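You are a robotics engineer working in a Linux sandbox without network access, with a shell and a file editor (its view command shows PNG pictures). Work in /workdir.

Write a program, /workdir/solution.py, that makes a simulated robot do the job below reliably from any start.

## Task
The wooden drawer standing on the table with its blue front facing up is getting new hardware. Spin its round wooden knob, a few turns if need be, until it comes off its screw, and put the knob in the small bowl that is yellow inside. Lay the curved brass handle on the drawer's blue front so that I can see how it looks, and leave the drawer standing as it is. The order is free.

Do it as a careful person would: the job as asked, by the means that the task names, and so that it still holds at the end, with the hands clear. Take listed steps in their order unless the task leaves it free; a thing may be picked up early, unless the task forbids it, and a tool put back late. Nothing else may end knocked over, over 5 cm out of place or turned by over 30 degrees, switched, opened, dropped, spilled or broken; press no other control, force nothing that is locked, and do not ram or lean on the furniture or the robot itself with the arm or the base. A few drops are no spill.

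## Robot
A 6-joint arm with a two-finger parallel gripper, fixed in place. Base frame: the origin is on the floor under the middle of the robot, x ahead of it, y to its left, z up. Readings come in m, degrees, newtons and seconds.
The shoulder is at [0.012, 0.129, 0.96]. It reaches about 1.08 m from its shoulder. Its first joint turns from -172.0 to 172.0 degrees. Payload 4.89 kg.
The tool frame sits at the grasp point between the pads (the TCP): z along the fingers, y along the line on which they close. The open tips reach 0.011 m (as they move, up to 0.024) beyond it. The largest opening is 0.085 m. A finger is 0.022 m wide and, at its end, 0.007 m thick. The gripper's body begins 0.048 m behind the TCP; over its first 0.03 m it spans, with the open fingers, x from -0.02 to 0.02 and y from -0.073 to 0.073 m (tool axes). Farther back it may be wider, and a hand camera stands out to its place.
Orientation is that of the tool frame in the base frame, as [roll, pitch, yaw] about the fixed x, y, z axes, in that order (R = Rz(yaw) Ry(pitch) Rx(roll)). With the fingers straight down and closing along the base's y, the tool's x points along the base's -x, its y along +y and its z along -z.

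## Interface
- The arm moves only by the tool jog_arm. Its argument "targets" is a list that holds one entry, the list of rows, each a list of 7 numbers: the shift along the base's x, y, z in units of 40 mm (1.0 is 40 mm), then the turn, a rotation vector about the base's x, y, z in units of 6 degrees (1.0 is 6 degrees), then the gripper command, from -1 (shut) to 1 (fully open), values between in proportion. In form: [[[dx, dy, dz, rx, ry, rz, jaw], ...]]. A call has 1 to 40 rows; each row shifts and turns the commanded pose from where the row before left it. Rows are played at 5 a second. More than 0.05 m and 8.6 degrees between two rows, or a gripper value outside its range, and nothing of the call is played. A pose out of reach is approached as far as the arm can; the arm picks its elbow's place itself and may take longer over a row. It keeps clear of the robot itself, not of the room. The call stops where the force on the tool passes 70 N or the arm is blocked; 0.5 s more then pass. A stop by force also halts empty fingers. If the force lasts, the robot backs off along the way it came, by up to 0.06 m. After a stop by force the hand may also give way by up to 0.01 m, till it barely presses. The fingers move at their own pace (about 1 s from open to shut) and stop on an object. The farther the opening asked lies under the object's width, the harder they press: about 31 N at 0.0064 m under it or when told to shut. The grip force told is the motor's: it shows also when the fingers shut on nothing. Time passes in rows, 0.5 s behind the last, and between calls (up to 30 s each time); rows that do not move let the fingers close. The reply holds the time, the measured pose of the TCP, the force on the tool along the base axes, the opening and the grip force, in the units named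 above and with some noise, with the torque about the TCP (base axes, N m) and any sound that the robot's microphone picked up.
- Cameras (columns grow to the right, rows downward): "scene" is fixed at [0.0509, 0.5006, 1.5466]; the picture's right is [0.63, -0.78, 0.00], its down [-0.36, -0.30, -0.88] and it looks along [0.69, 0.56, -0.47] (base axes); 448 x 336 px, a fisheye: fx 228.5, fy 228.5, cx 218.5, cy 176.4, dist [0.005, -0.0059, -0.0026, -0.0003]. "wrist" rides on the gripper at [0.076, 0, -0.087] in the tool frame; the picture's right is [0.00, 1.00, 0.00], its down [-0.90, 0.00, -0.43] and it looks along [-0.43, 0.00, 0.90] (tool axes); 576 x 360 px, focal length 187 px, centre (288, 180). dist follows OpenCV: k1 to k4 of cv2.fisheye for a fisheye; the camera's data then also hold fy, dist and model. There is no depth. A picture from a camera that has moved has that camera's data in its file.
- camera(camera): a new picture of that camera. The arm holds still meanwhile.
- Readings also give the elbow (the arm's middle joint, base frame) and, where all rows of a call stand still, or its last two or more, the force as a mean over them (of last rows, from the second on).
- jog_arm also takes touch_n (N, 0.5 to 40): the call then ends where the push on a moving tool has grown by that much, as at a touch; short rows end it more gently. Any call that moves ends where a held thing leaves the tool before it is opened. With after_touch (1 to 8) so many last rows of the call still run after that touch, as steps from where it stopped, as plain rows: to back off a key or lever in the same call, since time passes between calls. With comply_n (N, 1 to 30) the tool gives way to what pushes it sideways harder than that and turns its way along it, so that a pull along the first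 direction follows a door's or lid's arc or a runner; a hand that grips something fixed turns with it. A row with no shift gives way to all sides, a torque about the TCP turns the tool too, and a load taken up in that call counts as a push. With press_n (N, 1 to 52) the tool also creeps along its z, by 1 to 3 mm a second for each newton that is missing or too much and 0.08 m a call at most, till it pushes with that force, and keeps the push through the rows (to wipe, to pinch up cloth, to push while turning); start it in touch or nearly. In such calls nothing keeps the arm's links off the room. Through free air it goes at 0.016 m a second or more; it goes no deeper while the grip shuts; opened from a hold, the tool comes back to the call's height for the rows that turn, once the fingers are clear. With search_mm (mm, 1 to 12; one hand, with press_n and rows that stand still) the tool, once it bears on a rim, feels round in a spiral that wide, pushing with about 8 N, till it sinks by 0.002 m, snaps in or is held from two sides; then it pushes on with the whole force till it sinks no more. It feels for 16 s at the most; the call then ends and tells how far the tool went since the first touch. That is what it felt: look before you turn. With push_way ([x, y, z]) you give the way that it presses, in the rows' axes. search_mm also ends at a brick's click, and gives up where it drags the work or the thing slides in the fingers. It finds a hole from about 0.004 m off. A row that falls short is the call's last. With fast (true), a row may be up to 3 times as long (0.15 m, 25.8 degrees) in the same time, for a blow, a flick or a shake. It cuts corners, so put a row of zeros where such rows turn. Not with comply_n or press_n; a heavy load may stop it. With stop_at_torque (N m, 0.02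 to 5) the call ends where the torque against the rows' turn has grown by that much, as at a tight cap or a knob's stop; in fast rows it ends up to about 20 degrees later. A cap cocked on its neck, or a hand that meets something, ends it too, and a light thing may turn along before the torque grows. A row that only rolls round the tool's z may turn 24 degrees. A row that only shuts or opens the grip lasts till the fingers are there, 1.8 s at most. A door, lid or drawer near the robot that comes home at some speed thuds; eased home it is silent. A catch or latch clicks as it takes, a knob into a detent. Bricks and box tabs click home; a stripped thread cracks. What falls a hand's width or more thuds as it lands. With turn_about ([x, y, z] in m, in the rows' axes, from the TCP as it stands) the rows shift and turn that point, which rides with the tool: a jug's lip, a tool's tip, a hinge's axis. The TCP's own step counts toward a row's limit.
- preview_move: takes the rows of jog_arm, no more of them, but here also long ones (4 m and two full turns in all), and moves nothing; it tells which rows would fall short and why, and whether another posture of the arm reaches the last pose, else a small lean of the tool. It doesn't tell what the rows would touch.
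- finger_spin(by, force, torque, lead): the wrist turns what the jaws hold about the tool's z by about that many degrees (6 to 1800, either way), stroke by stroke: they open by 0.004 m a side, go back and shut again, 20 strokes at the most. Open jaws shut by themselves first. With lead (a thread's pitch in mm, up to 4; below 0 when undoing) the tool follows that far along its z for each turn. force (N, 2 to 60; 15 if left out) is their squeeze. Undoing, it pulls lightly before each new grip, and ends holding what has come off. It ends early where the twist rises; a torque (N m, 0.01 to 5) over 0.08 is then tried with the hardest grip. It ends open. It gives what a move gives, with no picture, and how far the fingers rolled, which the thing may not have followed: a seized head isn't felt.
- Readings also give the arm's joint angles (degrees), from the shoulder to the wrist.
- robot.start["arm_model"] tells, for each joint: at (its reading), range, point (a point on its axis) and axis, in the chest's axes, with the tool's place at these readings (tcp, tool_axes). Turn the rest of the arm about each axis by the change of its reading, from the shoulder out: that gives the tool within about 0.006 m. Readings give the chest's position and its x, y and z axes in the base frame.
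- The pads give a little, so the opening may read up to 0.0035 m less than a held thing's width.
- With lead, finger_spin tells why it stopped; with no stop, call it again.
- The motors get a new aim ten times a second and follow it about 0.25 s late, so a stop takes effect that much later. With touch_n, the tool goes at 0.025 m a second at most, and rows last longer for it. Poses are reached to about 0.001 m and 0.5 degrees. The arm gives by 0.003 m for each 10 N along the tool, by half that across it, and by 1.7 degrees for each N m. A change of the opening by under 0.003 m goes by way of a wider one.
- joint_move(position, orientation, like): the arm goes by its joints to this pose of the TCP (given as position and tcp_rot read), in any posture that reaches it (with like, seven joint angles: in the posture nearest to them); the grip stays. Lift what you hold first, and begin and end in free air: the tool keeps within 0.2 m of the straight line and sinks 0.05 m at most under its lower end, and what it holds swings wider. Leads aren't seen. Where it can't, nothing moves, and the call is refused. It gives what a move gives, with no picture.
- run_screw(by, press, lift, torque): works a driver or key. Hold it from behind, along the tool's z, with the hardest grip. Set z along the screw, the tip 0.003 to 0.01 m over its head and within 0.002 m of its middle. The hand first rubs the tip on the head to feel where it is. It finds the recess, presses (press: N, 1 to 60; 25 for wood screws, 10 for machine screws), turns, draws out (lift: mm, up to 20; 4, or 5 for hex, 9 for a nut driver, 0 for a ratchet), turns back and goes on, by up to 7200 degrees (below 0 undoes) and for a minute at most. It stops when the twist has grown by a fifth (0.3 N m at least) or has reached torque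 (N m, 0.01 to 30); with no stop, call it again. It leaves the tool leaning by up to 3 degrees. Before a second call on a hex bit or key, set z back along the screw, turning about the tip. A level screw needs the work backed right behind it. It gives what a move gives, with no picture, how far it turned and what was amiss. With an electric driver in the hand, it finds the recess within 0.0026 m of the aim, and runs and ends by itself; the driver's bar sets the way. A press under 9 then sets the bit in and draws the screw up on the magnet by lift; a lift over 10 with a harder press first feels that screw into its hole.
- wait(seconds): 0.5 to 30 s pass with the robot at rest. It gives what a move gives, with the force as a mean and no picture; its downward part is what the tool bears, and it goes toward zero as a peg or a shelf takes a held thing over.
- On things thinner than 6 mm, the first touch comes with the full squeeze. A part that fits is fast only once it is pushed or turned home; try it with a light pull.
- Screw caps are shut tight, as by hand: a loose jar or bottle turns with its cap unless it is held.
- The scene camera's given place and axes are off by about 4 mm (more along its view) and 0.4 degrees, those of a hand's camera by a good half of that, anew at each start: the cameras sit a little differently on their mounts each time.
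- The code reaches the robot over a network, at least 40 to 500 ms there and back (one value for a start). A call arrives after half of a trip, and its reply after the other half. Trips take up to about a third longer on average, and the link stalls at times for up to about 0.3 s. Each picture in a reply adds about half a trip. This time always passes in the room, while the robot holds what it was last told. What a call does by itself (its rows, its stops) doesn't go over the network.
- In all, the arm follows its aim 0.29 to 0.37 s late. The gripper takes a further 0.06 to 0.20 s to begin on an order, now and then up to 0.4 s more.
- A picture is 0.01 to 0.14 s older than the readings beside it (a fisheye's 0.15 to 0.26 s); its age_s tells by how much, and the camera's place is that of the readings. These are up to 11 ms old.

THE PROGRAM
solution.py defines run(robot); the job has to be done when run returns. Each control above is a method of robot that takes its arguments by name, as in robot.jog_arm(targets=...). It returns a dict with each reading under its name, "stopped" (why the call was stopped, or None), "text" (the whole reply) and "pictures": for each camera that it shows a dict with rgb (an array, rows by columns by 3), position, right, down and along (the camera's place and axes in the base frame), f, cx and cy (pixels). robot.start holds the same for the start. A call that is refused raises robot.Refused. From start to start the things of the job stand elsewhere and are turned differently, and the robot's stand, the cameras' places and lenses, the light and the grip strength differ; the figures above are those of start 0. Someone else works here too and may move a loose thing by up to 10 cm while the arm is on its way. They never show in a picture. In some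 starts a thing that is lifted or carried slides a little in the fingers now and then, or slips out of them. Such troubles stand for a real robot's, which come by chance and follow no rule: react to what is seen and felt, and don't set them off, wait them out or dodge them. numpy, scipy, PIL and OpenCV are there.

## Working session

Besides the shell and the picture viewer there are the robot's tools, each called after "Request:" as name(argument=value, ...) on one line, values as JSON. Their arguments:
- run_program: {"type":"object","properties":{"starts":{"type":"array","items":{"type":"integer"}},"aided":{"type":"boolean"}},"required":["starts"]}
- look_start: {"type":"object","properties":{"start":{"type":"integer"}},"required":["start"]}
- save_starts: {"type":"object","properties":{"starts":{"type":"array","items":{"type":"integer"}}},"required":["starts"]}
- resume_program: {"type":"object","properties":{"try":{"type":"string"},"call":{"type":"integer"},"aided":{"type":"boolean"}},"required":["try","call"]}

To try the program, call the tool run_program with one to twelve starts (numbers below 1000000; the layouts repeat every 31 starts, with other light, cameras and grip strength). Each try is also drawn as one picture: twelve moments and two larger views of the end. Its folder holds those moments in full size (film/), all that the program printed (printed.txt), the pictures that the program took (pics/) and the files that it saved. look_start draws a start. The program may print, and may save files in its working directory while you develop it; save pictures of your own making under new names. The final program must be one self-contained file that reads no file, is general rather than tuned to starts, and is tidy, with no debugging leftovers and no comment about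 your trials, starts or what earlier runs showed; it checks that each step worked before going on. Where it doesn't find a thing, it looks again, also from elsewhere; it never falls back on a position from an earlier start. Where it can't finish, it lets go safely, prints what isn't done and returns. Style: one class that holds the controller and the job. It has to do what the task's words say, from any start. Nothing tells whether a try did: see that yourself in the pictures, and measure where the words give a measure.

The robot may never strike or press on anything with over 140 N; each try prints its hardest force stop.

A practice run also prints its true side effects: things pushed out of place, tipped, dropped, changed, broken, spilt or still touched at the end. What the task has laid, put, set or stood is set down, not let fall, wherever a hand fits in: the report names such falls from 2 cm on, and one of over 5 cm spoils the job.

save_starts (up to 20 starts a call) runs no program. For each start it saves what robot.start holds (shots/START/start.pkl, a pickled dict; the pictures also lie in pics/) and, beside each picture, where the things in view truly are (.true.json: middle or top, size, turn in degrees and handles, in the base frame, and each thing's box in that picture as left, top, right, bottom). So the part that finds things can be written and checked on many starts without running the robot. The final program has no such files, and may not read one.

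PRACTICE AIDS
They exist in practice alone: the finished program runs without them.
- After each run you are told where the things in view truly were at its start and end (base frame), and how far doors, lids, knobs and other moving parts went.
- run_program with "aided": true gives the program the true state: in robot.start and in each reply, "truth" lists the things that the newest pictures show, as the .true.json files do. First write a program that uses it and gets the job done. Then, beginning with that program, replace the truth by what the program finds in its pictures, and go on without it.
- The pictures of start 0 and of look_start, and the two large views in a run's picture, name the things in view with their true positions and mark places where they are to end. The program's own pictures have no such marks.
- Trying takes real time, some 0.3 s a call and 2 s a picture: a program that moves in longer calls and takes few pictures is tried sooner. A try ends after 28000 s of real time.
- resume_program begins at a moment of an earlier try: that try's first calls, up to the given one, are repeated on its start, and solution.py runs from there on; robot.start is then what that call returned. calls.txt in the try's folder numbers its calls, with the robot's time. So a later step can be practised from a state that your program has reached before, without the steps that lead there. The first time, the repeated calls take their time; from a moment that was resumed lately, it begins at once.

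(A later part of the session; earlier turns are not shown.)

Request:
run_program(starts=[1012,1013,1014,1015,1016,1017,1018,1019,1020,1021,1022,1023])

```text
start 1012: the program ran to its end; ended at 309 s after 61 calls; force stops 0; side effects: none; picture: runs/019_start1012/film.png
truly, at the start (base frame, m): dresser drawer middle [0.672, 0.538, 0.864], turned -45.0 degrees; old wooden knob middle [0.672, 0.538, 0.975], turned -45.0 degrees; small bowl middle [0.384, 0.79, 0.783], turned -82.0 degrees; curved brass handle middle [0.876, 0.334, 0.765], turned 80.0 degrees
truly, at the end (base frame, m): dresser drawer middle [0.671, 0.539, 0.864], turned -45.0 degrees; old wooden knob middle [0.385, 0.794, 0.782], turned -101.0 degrees; small bowl middle [0.384, 0.79, 0.783], turned -82.0 degrees; curved brass handle middle [0.657, 0.525, 0.965], turned 135.0 degrees
Done: the knob is in the bowl.
Done: the handle lies on the drawer's front.

start 1013: the program ran to its end; ended at 317 s after 63 calls; force stops 0; side effects: none; picture: runs/019_start1013/film.png
truly, at the start (base frame, m): dresser drawer middle [0.624, 0.613, 0.864], turned -128.0 degrees; old wooden knob middle [0.624, 0.613, 0.975], turned -128.0 degrees; small bowl middle [0.303, 0.917, 0.783], turned -60.0 degrees; curved brass handle middle [0.817, 0.498, 0.765], turned 58.0 degrees
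truly, at the end (base frame, m): dresser drawer middle [0.624, 0.613, 0.864], turned -128.0 degrees; old wooden knob middle [0.303, 0.921, 0.782], turned 178.0 degrees; small bowl middle [0.303, 0.917, 0.783], turned -60.0 degrees; curved brass handle middle [0.606, 0.622, 0.965], turned 53.0 degrees
Done: the knob is in the bowl.
Done: the handle lies on the drawer's front.

start 1014: the program ran to its end; ended at 312 s after 63 calls; force stops 0; side effects: none; picture: runs/019_start1014/film.png
truly, at the start (base frame, m): dresser drawer middle [0.599, 0.549, 0.864], turned -98.0 degrees; old wooden knob middle [0.599, 0.549, 0.975], turned -98.0 degrees; small bowl middle [0.215, 0.919, 0.783], turned 119.0 degrees; curved brass handle middle [0.875, 0.236, 0.765], turned -3.0 degrees
truly, at the end (base frame, m): dresser drawer middle [0.598, 0.549, 0.864], turned -98.0 degrees; old wooden knob middle [0.214, 0.918, 0.782], turned -141.0 degrees; small bowl middle [0.215, 0.919, 0.783], turned 119.0 degrees; curved brass handle middle [0.577, 0.552, 0.965], turned 83.0 degrees
Done: the knob is in the bowl.
Done: the handle lies on the drawer's front.

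start 1015: the program ran to its end; ended at 294 s after 60 calls; force stops 0; side effects: none; picture: runs/019_start1015/film.png
truly, at the start (base frame, m): dresser drawer middle [0.539, 0.538, 0.864], turned -45.0 degrees; old wooden knob middle [0.539, 0.538, 0.975], turned -45.0 degrees; small bowl middle [0.297, 0.736, 0.783], turned -24.0 degrees; curved brass handle middle [0.767, 0.286, 0.765], turned 141.0 degrees
truly, at the end (base frame, m): dresser drawer middle [0.538, 0.537, 0.864], turned -45.0 degrees; old wooden knob middle [0.297, 0.735, 0.782], turned -99.0 degrees; small bowl middle [0.297, 0.736, 0.783], turned -24.0 degrees; curved brass handle middle [0.521, 0.525, 0.965], turned 136.0 degrees
Done: the knob is in the bowl.
Done: the handle lies on the drawer's front.

start 1016: the program ran to its end; ended at 319 s after 60 calls; force stops 0; side effects: none; picture: runs/019_start1016/film.png
truly, at the start (base frame, m): dresser drawer middle [0.525, 0.635, 0.864], turned -56.0 degrees; old wooden knob middle [0.525, 0.635, 0.975], turned -56.0 degrees; small bowl middle [0.302, 0.989, 0.783], turned -122.0 degrees; curved brass handle middle [0.789, 0.443, 0.765], turned -3.0 degrees
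truly, at the end (base frame, m): dresser drawer middle [0.525, 0.635, 0.864], turned -56.0 degrees; old wooden knob middle [0.302, 0.979, 0.781], turned 179.0 degrees; small bowl middle [0.302, 0.989, 0.783], turned -122.0 degrees; curved brass handle middle [0.508, 0.62, 0.965], turned 124.0 degrees
Done: the knob is in the bowl.
Done: the handle lies on the drawer's front.

start 1017: the program ran to its end; ended at 303 s after 57 calls; force stops 0; side effects: none; picture: runs/019_start1017/film.png
truly, at the start (base frame, m): dresser drawer middle [0.587, 0.658, 0.864], turned -45.0 degrees; old wooden knob middle [0.587, 0.658, 0.975], turned -45.0 degrees; small bowl middle [0.356, 0.795, 0.783], turned -44.0 degrees; curved brass handle middle [0.884, 0.37, 0.765], turned -36.0 degrees
truly, at the end (base frame, m): dresser drawer middle [0.586, 0.657, 0.864], turned -45.0 degrees; old wooden knob middle [0.357, 0.794, 0.782], turned -104.0 degrees; small bowl middle [0.356, 0.795, 0.783], turned -44.0 degrees; curved brass handle middle [0.573, 0.642, 0.965], turned 135.0 degrees
Done: the knob is in the bowl.
Done: the handle lies on the drawer's front.

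start 1018: the program ran to its end; ended at 314 s after 61 calls; force stops 0; side effects: none; picture: runs/019_start1018/film.png
truly, at the start (base frame, m): dresser drawer middle [0.63, 0.524, 0.864], turned 43.0 degrees; old wooden knob middle [0.63, 0.524, 0.975], turned 43.0 degrees; small bowl middle [0.312, 0.757, 0.783], turned -161.0 degrees; curved brass handle middle [0.936, 0.275, 0.765], turned 124.0 degrees
truly, at the end (base frame, m): dresser drawer middle [0.63, 0.525, 0.864], turned 42.0 degrees; old wooden knob middle [0.31, 0.759, 0.782], turned -7.0 degrees; small bowl middle [0.312, 0.757, 0.783], turned -161.0 degrees; curved brass handle middle [0.643, 0.514, 0.965], turned -138.0 degrees
Done: the knob is in the bowl.
Done: the handle lies on the drawer's front.

start 1019: the program ran to its end; ended at 299 s after 60 calls; force stops 0; side effects: none; picture: runs/019_start1019/film.png
truly, at the start (base frame, m): dresser drawer middle [0.622, 0.622, 0.864], turned -45.0 degrees; old wooden knob middle [0.622, 0.622, 0.975], turned -45.0 degrees; small bowl middle [0.41, 0.833, 0.783], turned -56.0 degrees; curved brass handle middle [0.837, 0.456, 0.765], turned -76.0 degrees
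truly, at the end (base frame, m): dresser drawer middle [0.622, 0.622, 0.864], turned -45.0 degrees; old wooden knob middle [0.409, 0.832, 0.782], turned -103.0 degrees; small bowl middle [0.41, 0.833, 0.783], turned -56.0 degrees; curved brass handle middle [0.605, 0.61, 0.965], turned 135.0 degrees
Done: the knob is in the bowl.
Done: the handle lies on the drawer's front.

start 1020: the program ran to its end; ended at 302 s after 61 calls; force stops 0; side effects: none; picture: runs/019_start1020/film.png
truly, at the start (base frame, m): dresser drawer middle [0.664, 0.585, 0.864], turned -33.0 degrees; old wooden knob middle [0.664, 0.585, 0.975], turned -33.0 degrees; small bowl middle [0.345, 0.837, 0.783], turned -12.0 degrees; curved brass handle middle [0.812, 0.391, 0.765], turned 60.0 degrees
truly, at the end (base frame, m): dresser drawer middle [0.664, 0.585, 0.864], turned -33.0 degrees; old wooden knob middle [0.347, 0.838, 0.782], turned -87.0 degrees; small bowl middle [0.345, 0.837, 0.783], turned -12.0 degrees; curved brass handle middle [0.674, 0.604, 0.965], turned -33.0 degrees
Done: the knob is in the bowl.
Done: the handle lies on the drawer's front.

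start 1021: the program ran to its end; ended at 333 s after 65 calls; force stops 0; side effects: none; picture: runs/019_start1021/film.png
truly, at the start (base frame, m): dresser drawer middle [0.655, 0.443, 0.864], turned 44.0 degrees; old wooden knob middle [0.655, 0.443, 0.975], turned 44.0 degrees; small bowl middle [0.204, 0.841, 0.783], turned 78.0 degrees; curved brass handle middle [0.897, 0.278, 0.765], turned -117.0 degrees
truly, at the end (base frame, m): dresser drawer middle [0.656, 0.445, 0.864], turned 44.0 degrees; old wooden knob middle [0.203, 0.843, 0.782], turned 2.0 degrees; small bowl middle [0.204, 0.841, 0.783], turned 78.0 degrees; curved brass handle middle [0.672, 0.43, 0.965], turned -135.0 degrees
Done: the knob is in the bowl.
Done: the handle lies on the drawer's front.

start 1022: the program ran to its end; ended at 328 s after 58 calls; force stops 0; side effects: none; picture: runs/019_start1022/film.png
truly, at the start (base frame, m): dresser drawer middle [0.587, 0.587, 0.864], turned -45.0 degrees; old wooden knob middle [0.587, 0.587, 0.975], turned -45.0 degrees; small bowl middle [0.365, 0.82, 0.783], turned 139.0 degrees; curved brass handle middle [0.793, 0.451, 0.765], turned -2.0 degrees
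truly, at the end (base frame, m): dresser drawer middle [0.586, 0.587, 0.864], turned -45.0 degrees; old wooden knob middle [0.366, 0.82, 0.782], turned -102.0 degrees; small bowl middle [0.365, 0.82, 0.783], turned 139.0 degrees; curved brass handle middle [0.572, 0.573, 0.965], turned 135.0 degrees
Done: the knob is in the bowl.
Done: the handle lies on the drawer's front.

start 1023: the program ran to its end; ended at 301 s after 61 calls; force stops 0; side effects: none; picture: runs/019_start1023/film.png
truly, at the start (base frame, m): dresser drawer middle [0.59, 0.607, 0.864], turned 147.0 degrees; old wooden knob middle [0.59, 0.607, 0.975], turned 147.0 degrees; small bowl middle [0.269, 0.868, 0.783], turned -93.0 degrees; curved brass handle middle [0.777, 0.38, 0.765], turned 154.0 degrees
truly, at the end (base frame, m): dresser drawer middle [0.59, 0.608, 0.864], turned 147.0 degrees; old wooden knob middle [0.271, 0.866, 0.782], turned 89.0 degrees; small bowl middle [0.269, 0.868, 0.783], turned -93.0 degrees; curved brass handle middle [0.579, 0.589, 0.965], turned 148.0 degrees
Done: the knob is in the bowl.
Done: the handle lies on the drawer's front.
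```

```bash
cd /workdir && python3 - <<'E'
from PIL import Image, ImageDraw
import glob
for name,runs in (("end019.png",sorted(glob.glob("runs/019_start*"))),("end018.png",sorted(glob.glob("runs/018_start*")))):
    W,H=640,300
    m=Image.new("RGB",(W*3,H*4))
    for i,r in enumerate(runs):
        im=Image.open(r+"/film.png").convert("RGB").crop((640,600,1280,900))
        ImageDraw.Draw(im).text((4,4),r[-4:],fill=(255,0,0))
        m.paste(im,((i%3)*W,(i//3)*H))
    m.save(name)
E
md5sum solution.py runs/019_start1012/solution.py runs/018_start1000/solution.py; grep -L "not in the fingers" runs/01[89]_start*/printed.txt | wc -l; grep -l "not in the fingers" runs/01[89]_start*/printed.txt
```

```text
005c20c6783c76b7bd32415148879da4  solution.py
005c20c6783c76b7bd32415148879da4  runs/019_start1012/solution.py
005c20c6783c76b7bd32415148879da4  runs/018_start1000/solution.py
22
runs/018_start1000/printed.txt
runs/018_start1011/printed.txt
```

View /workdir/end019.png

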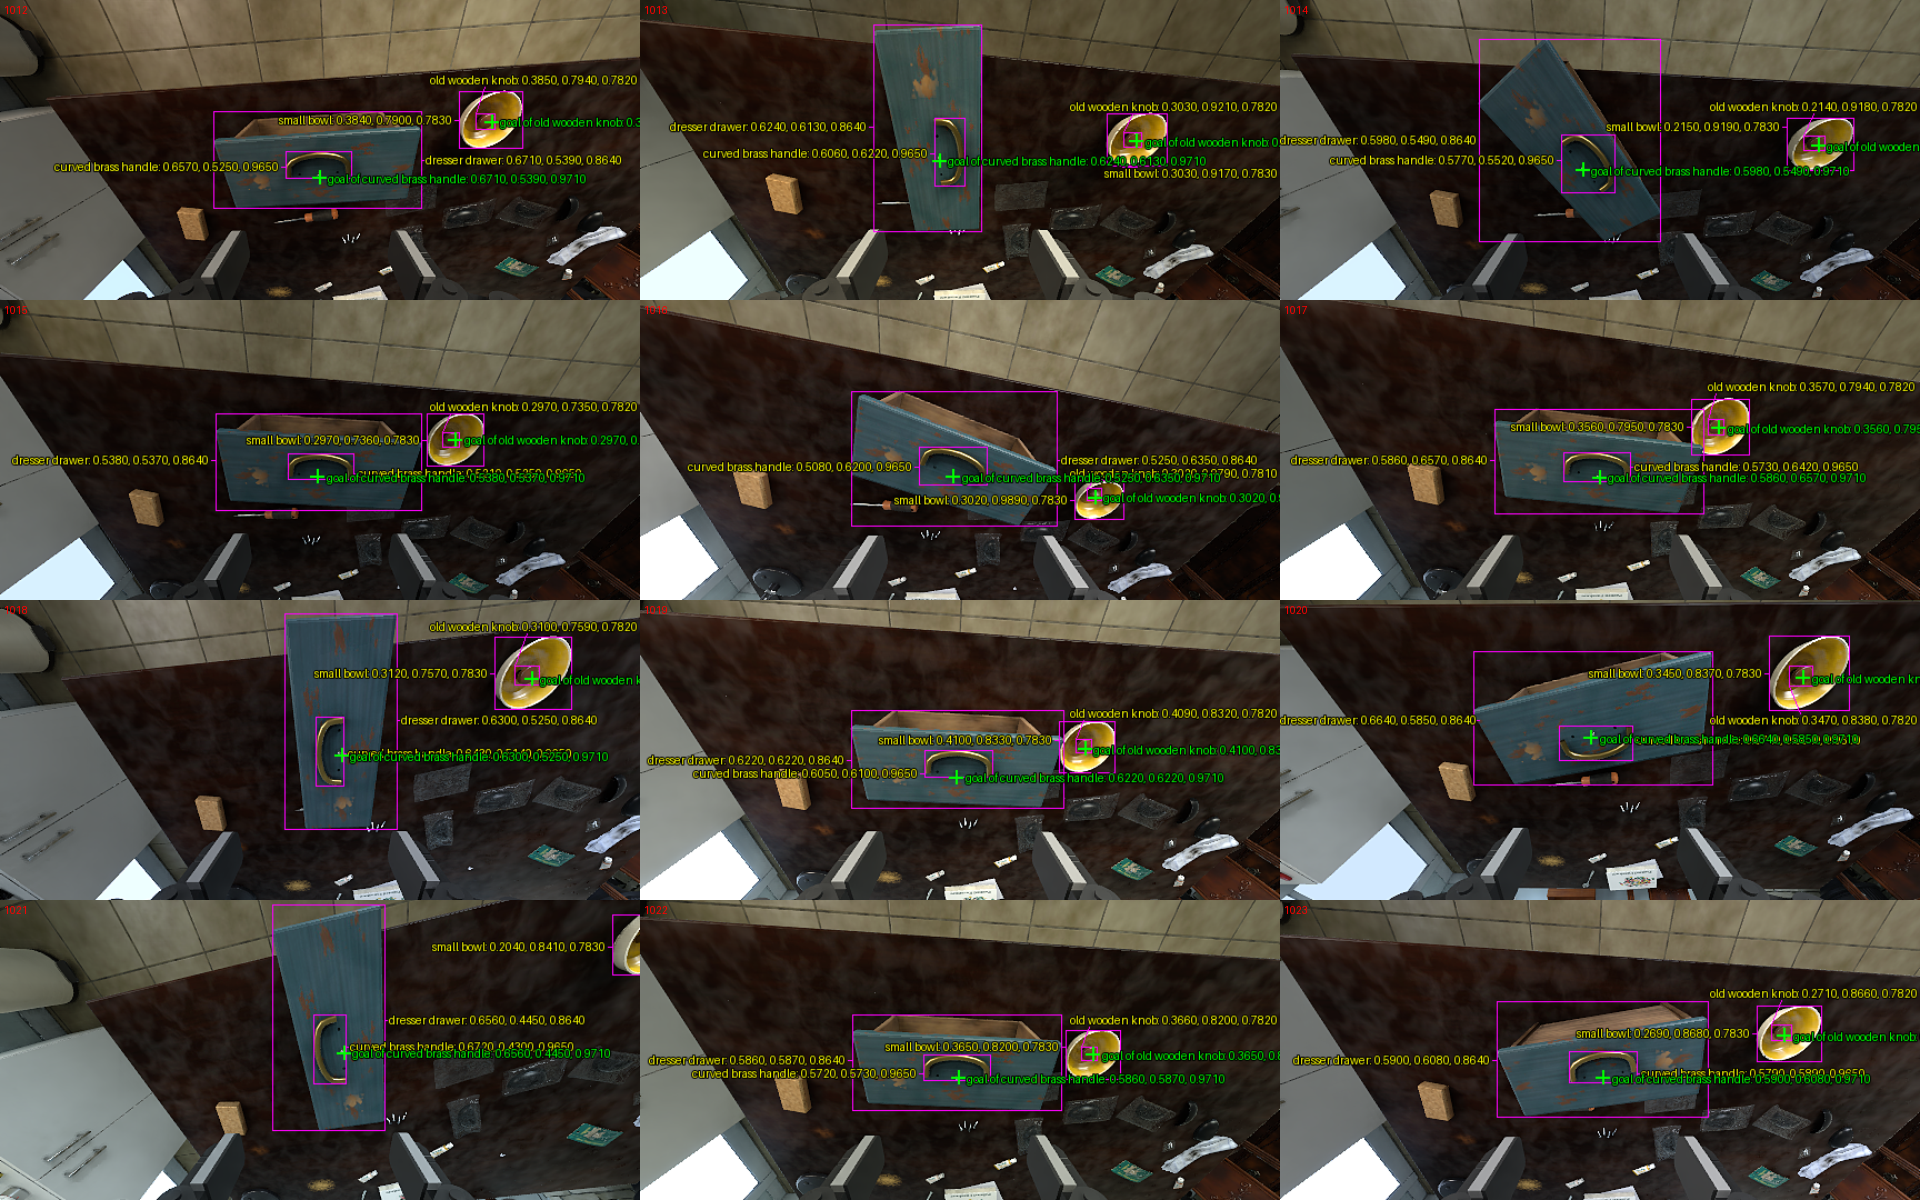

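View /workdir/end018.png

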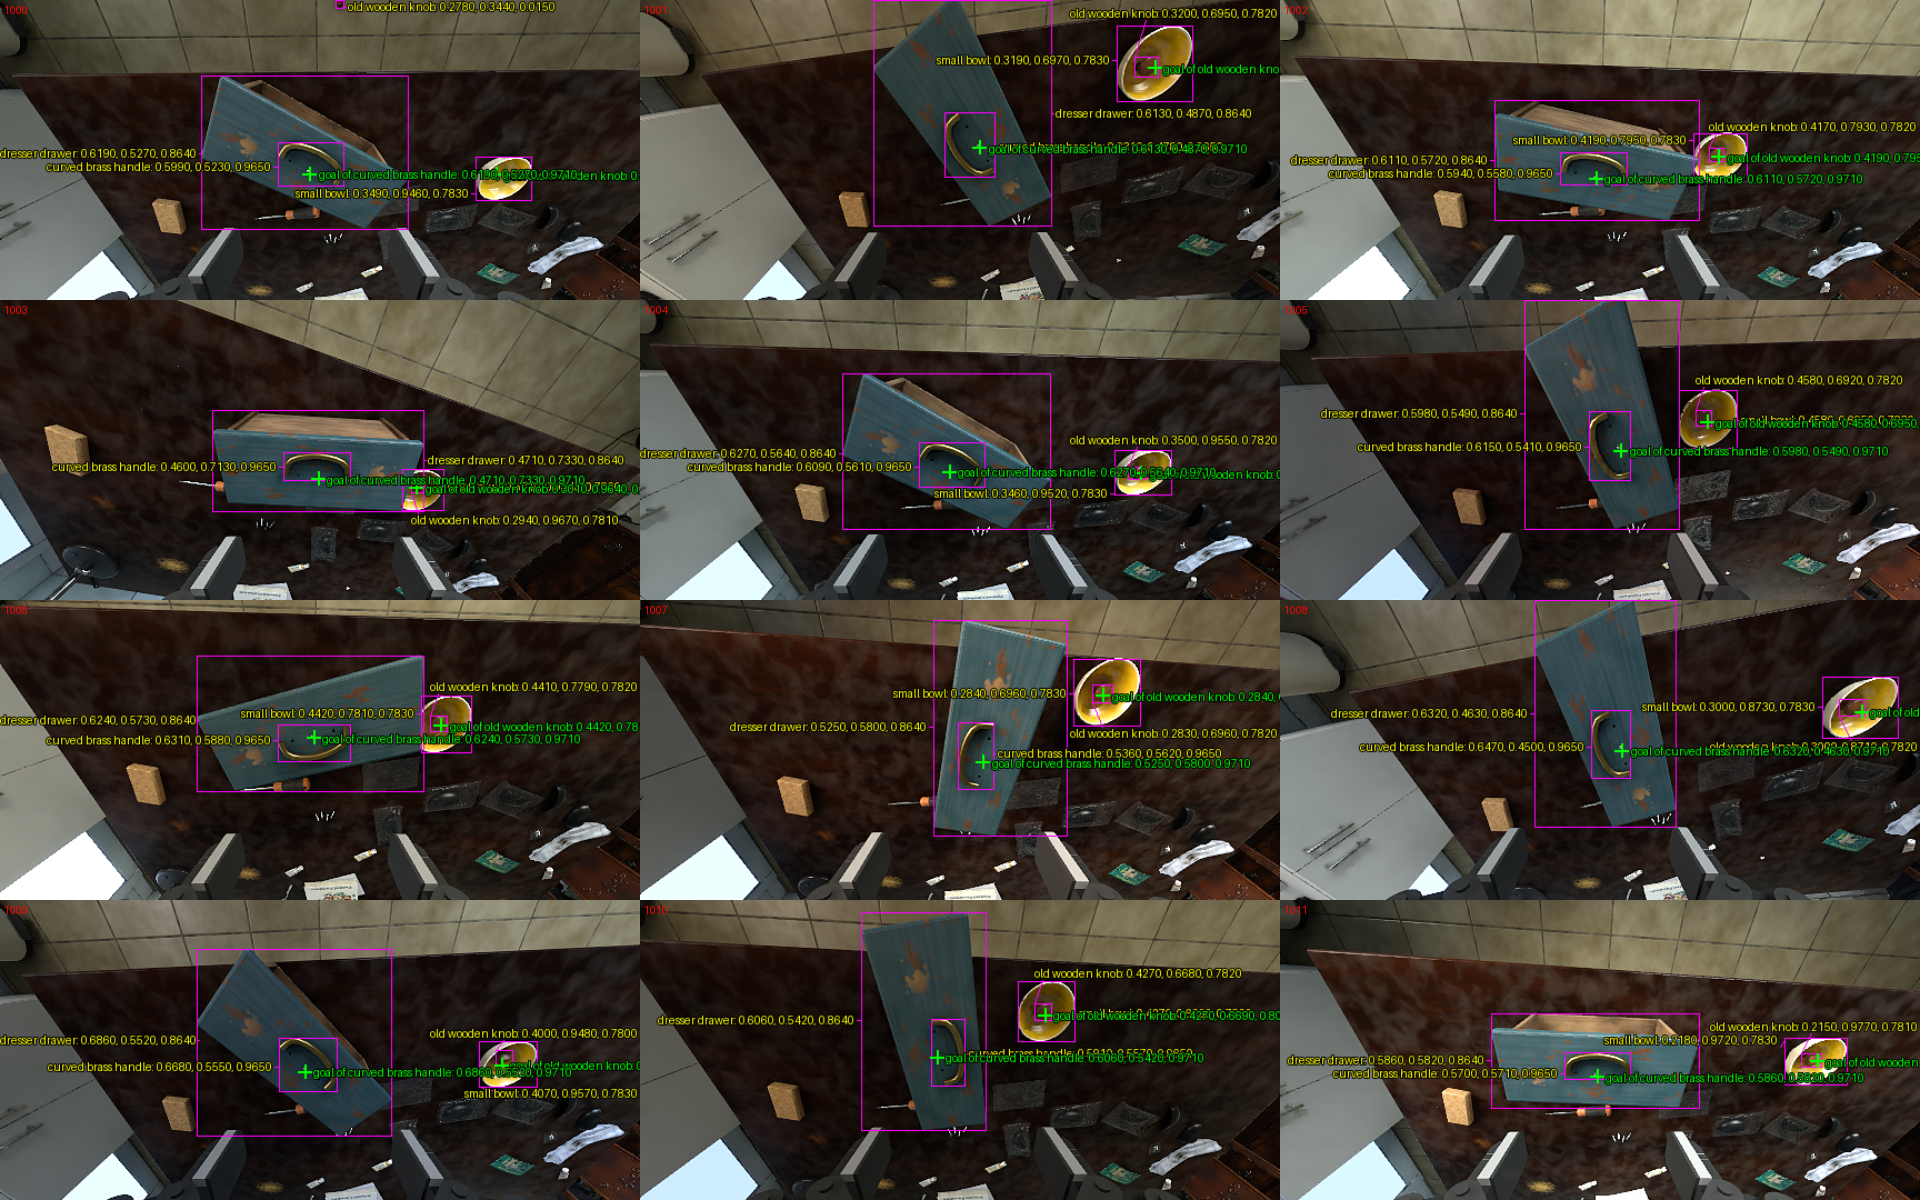

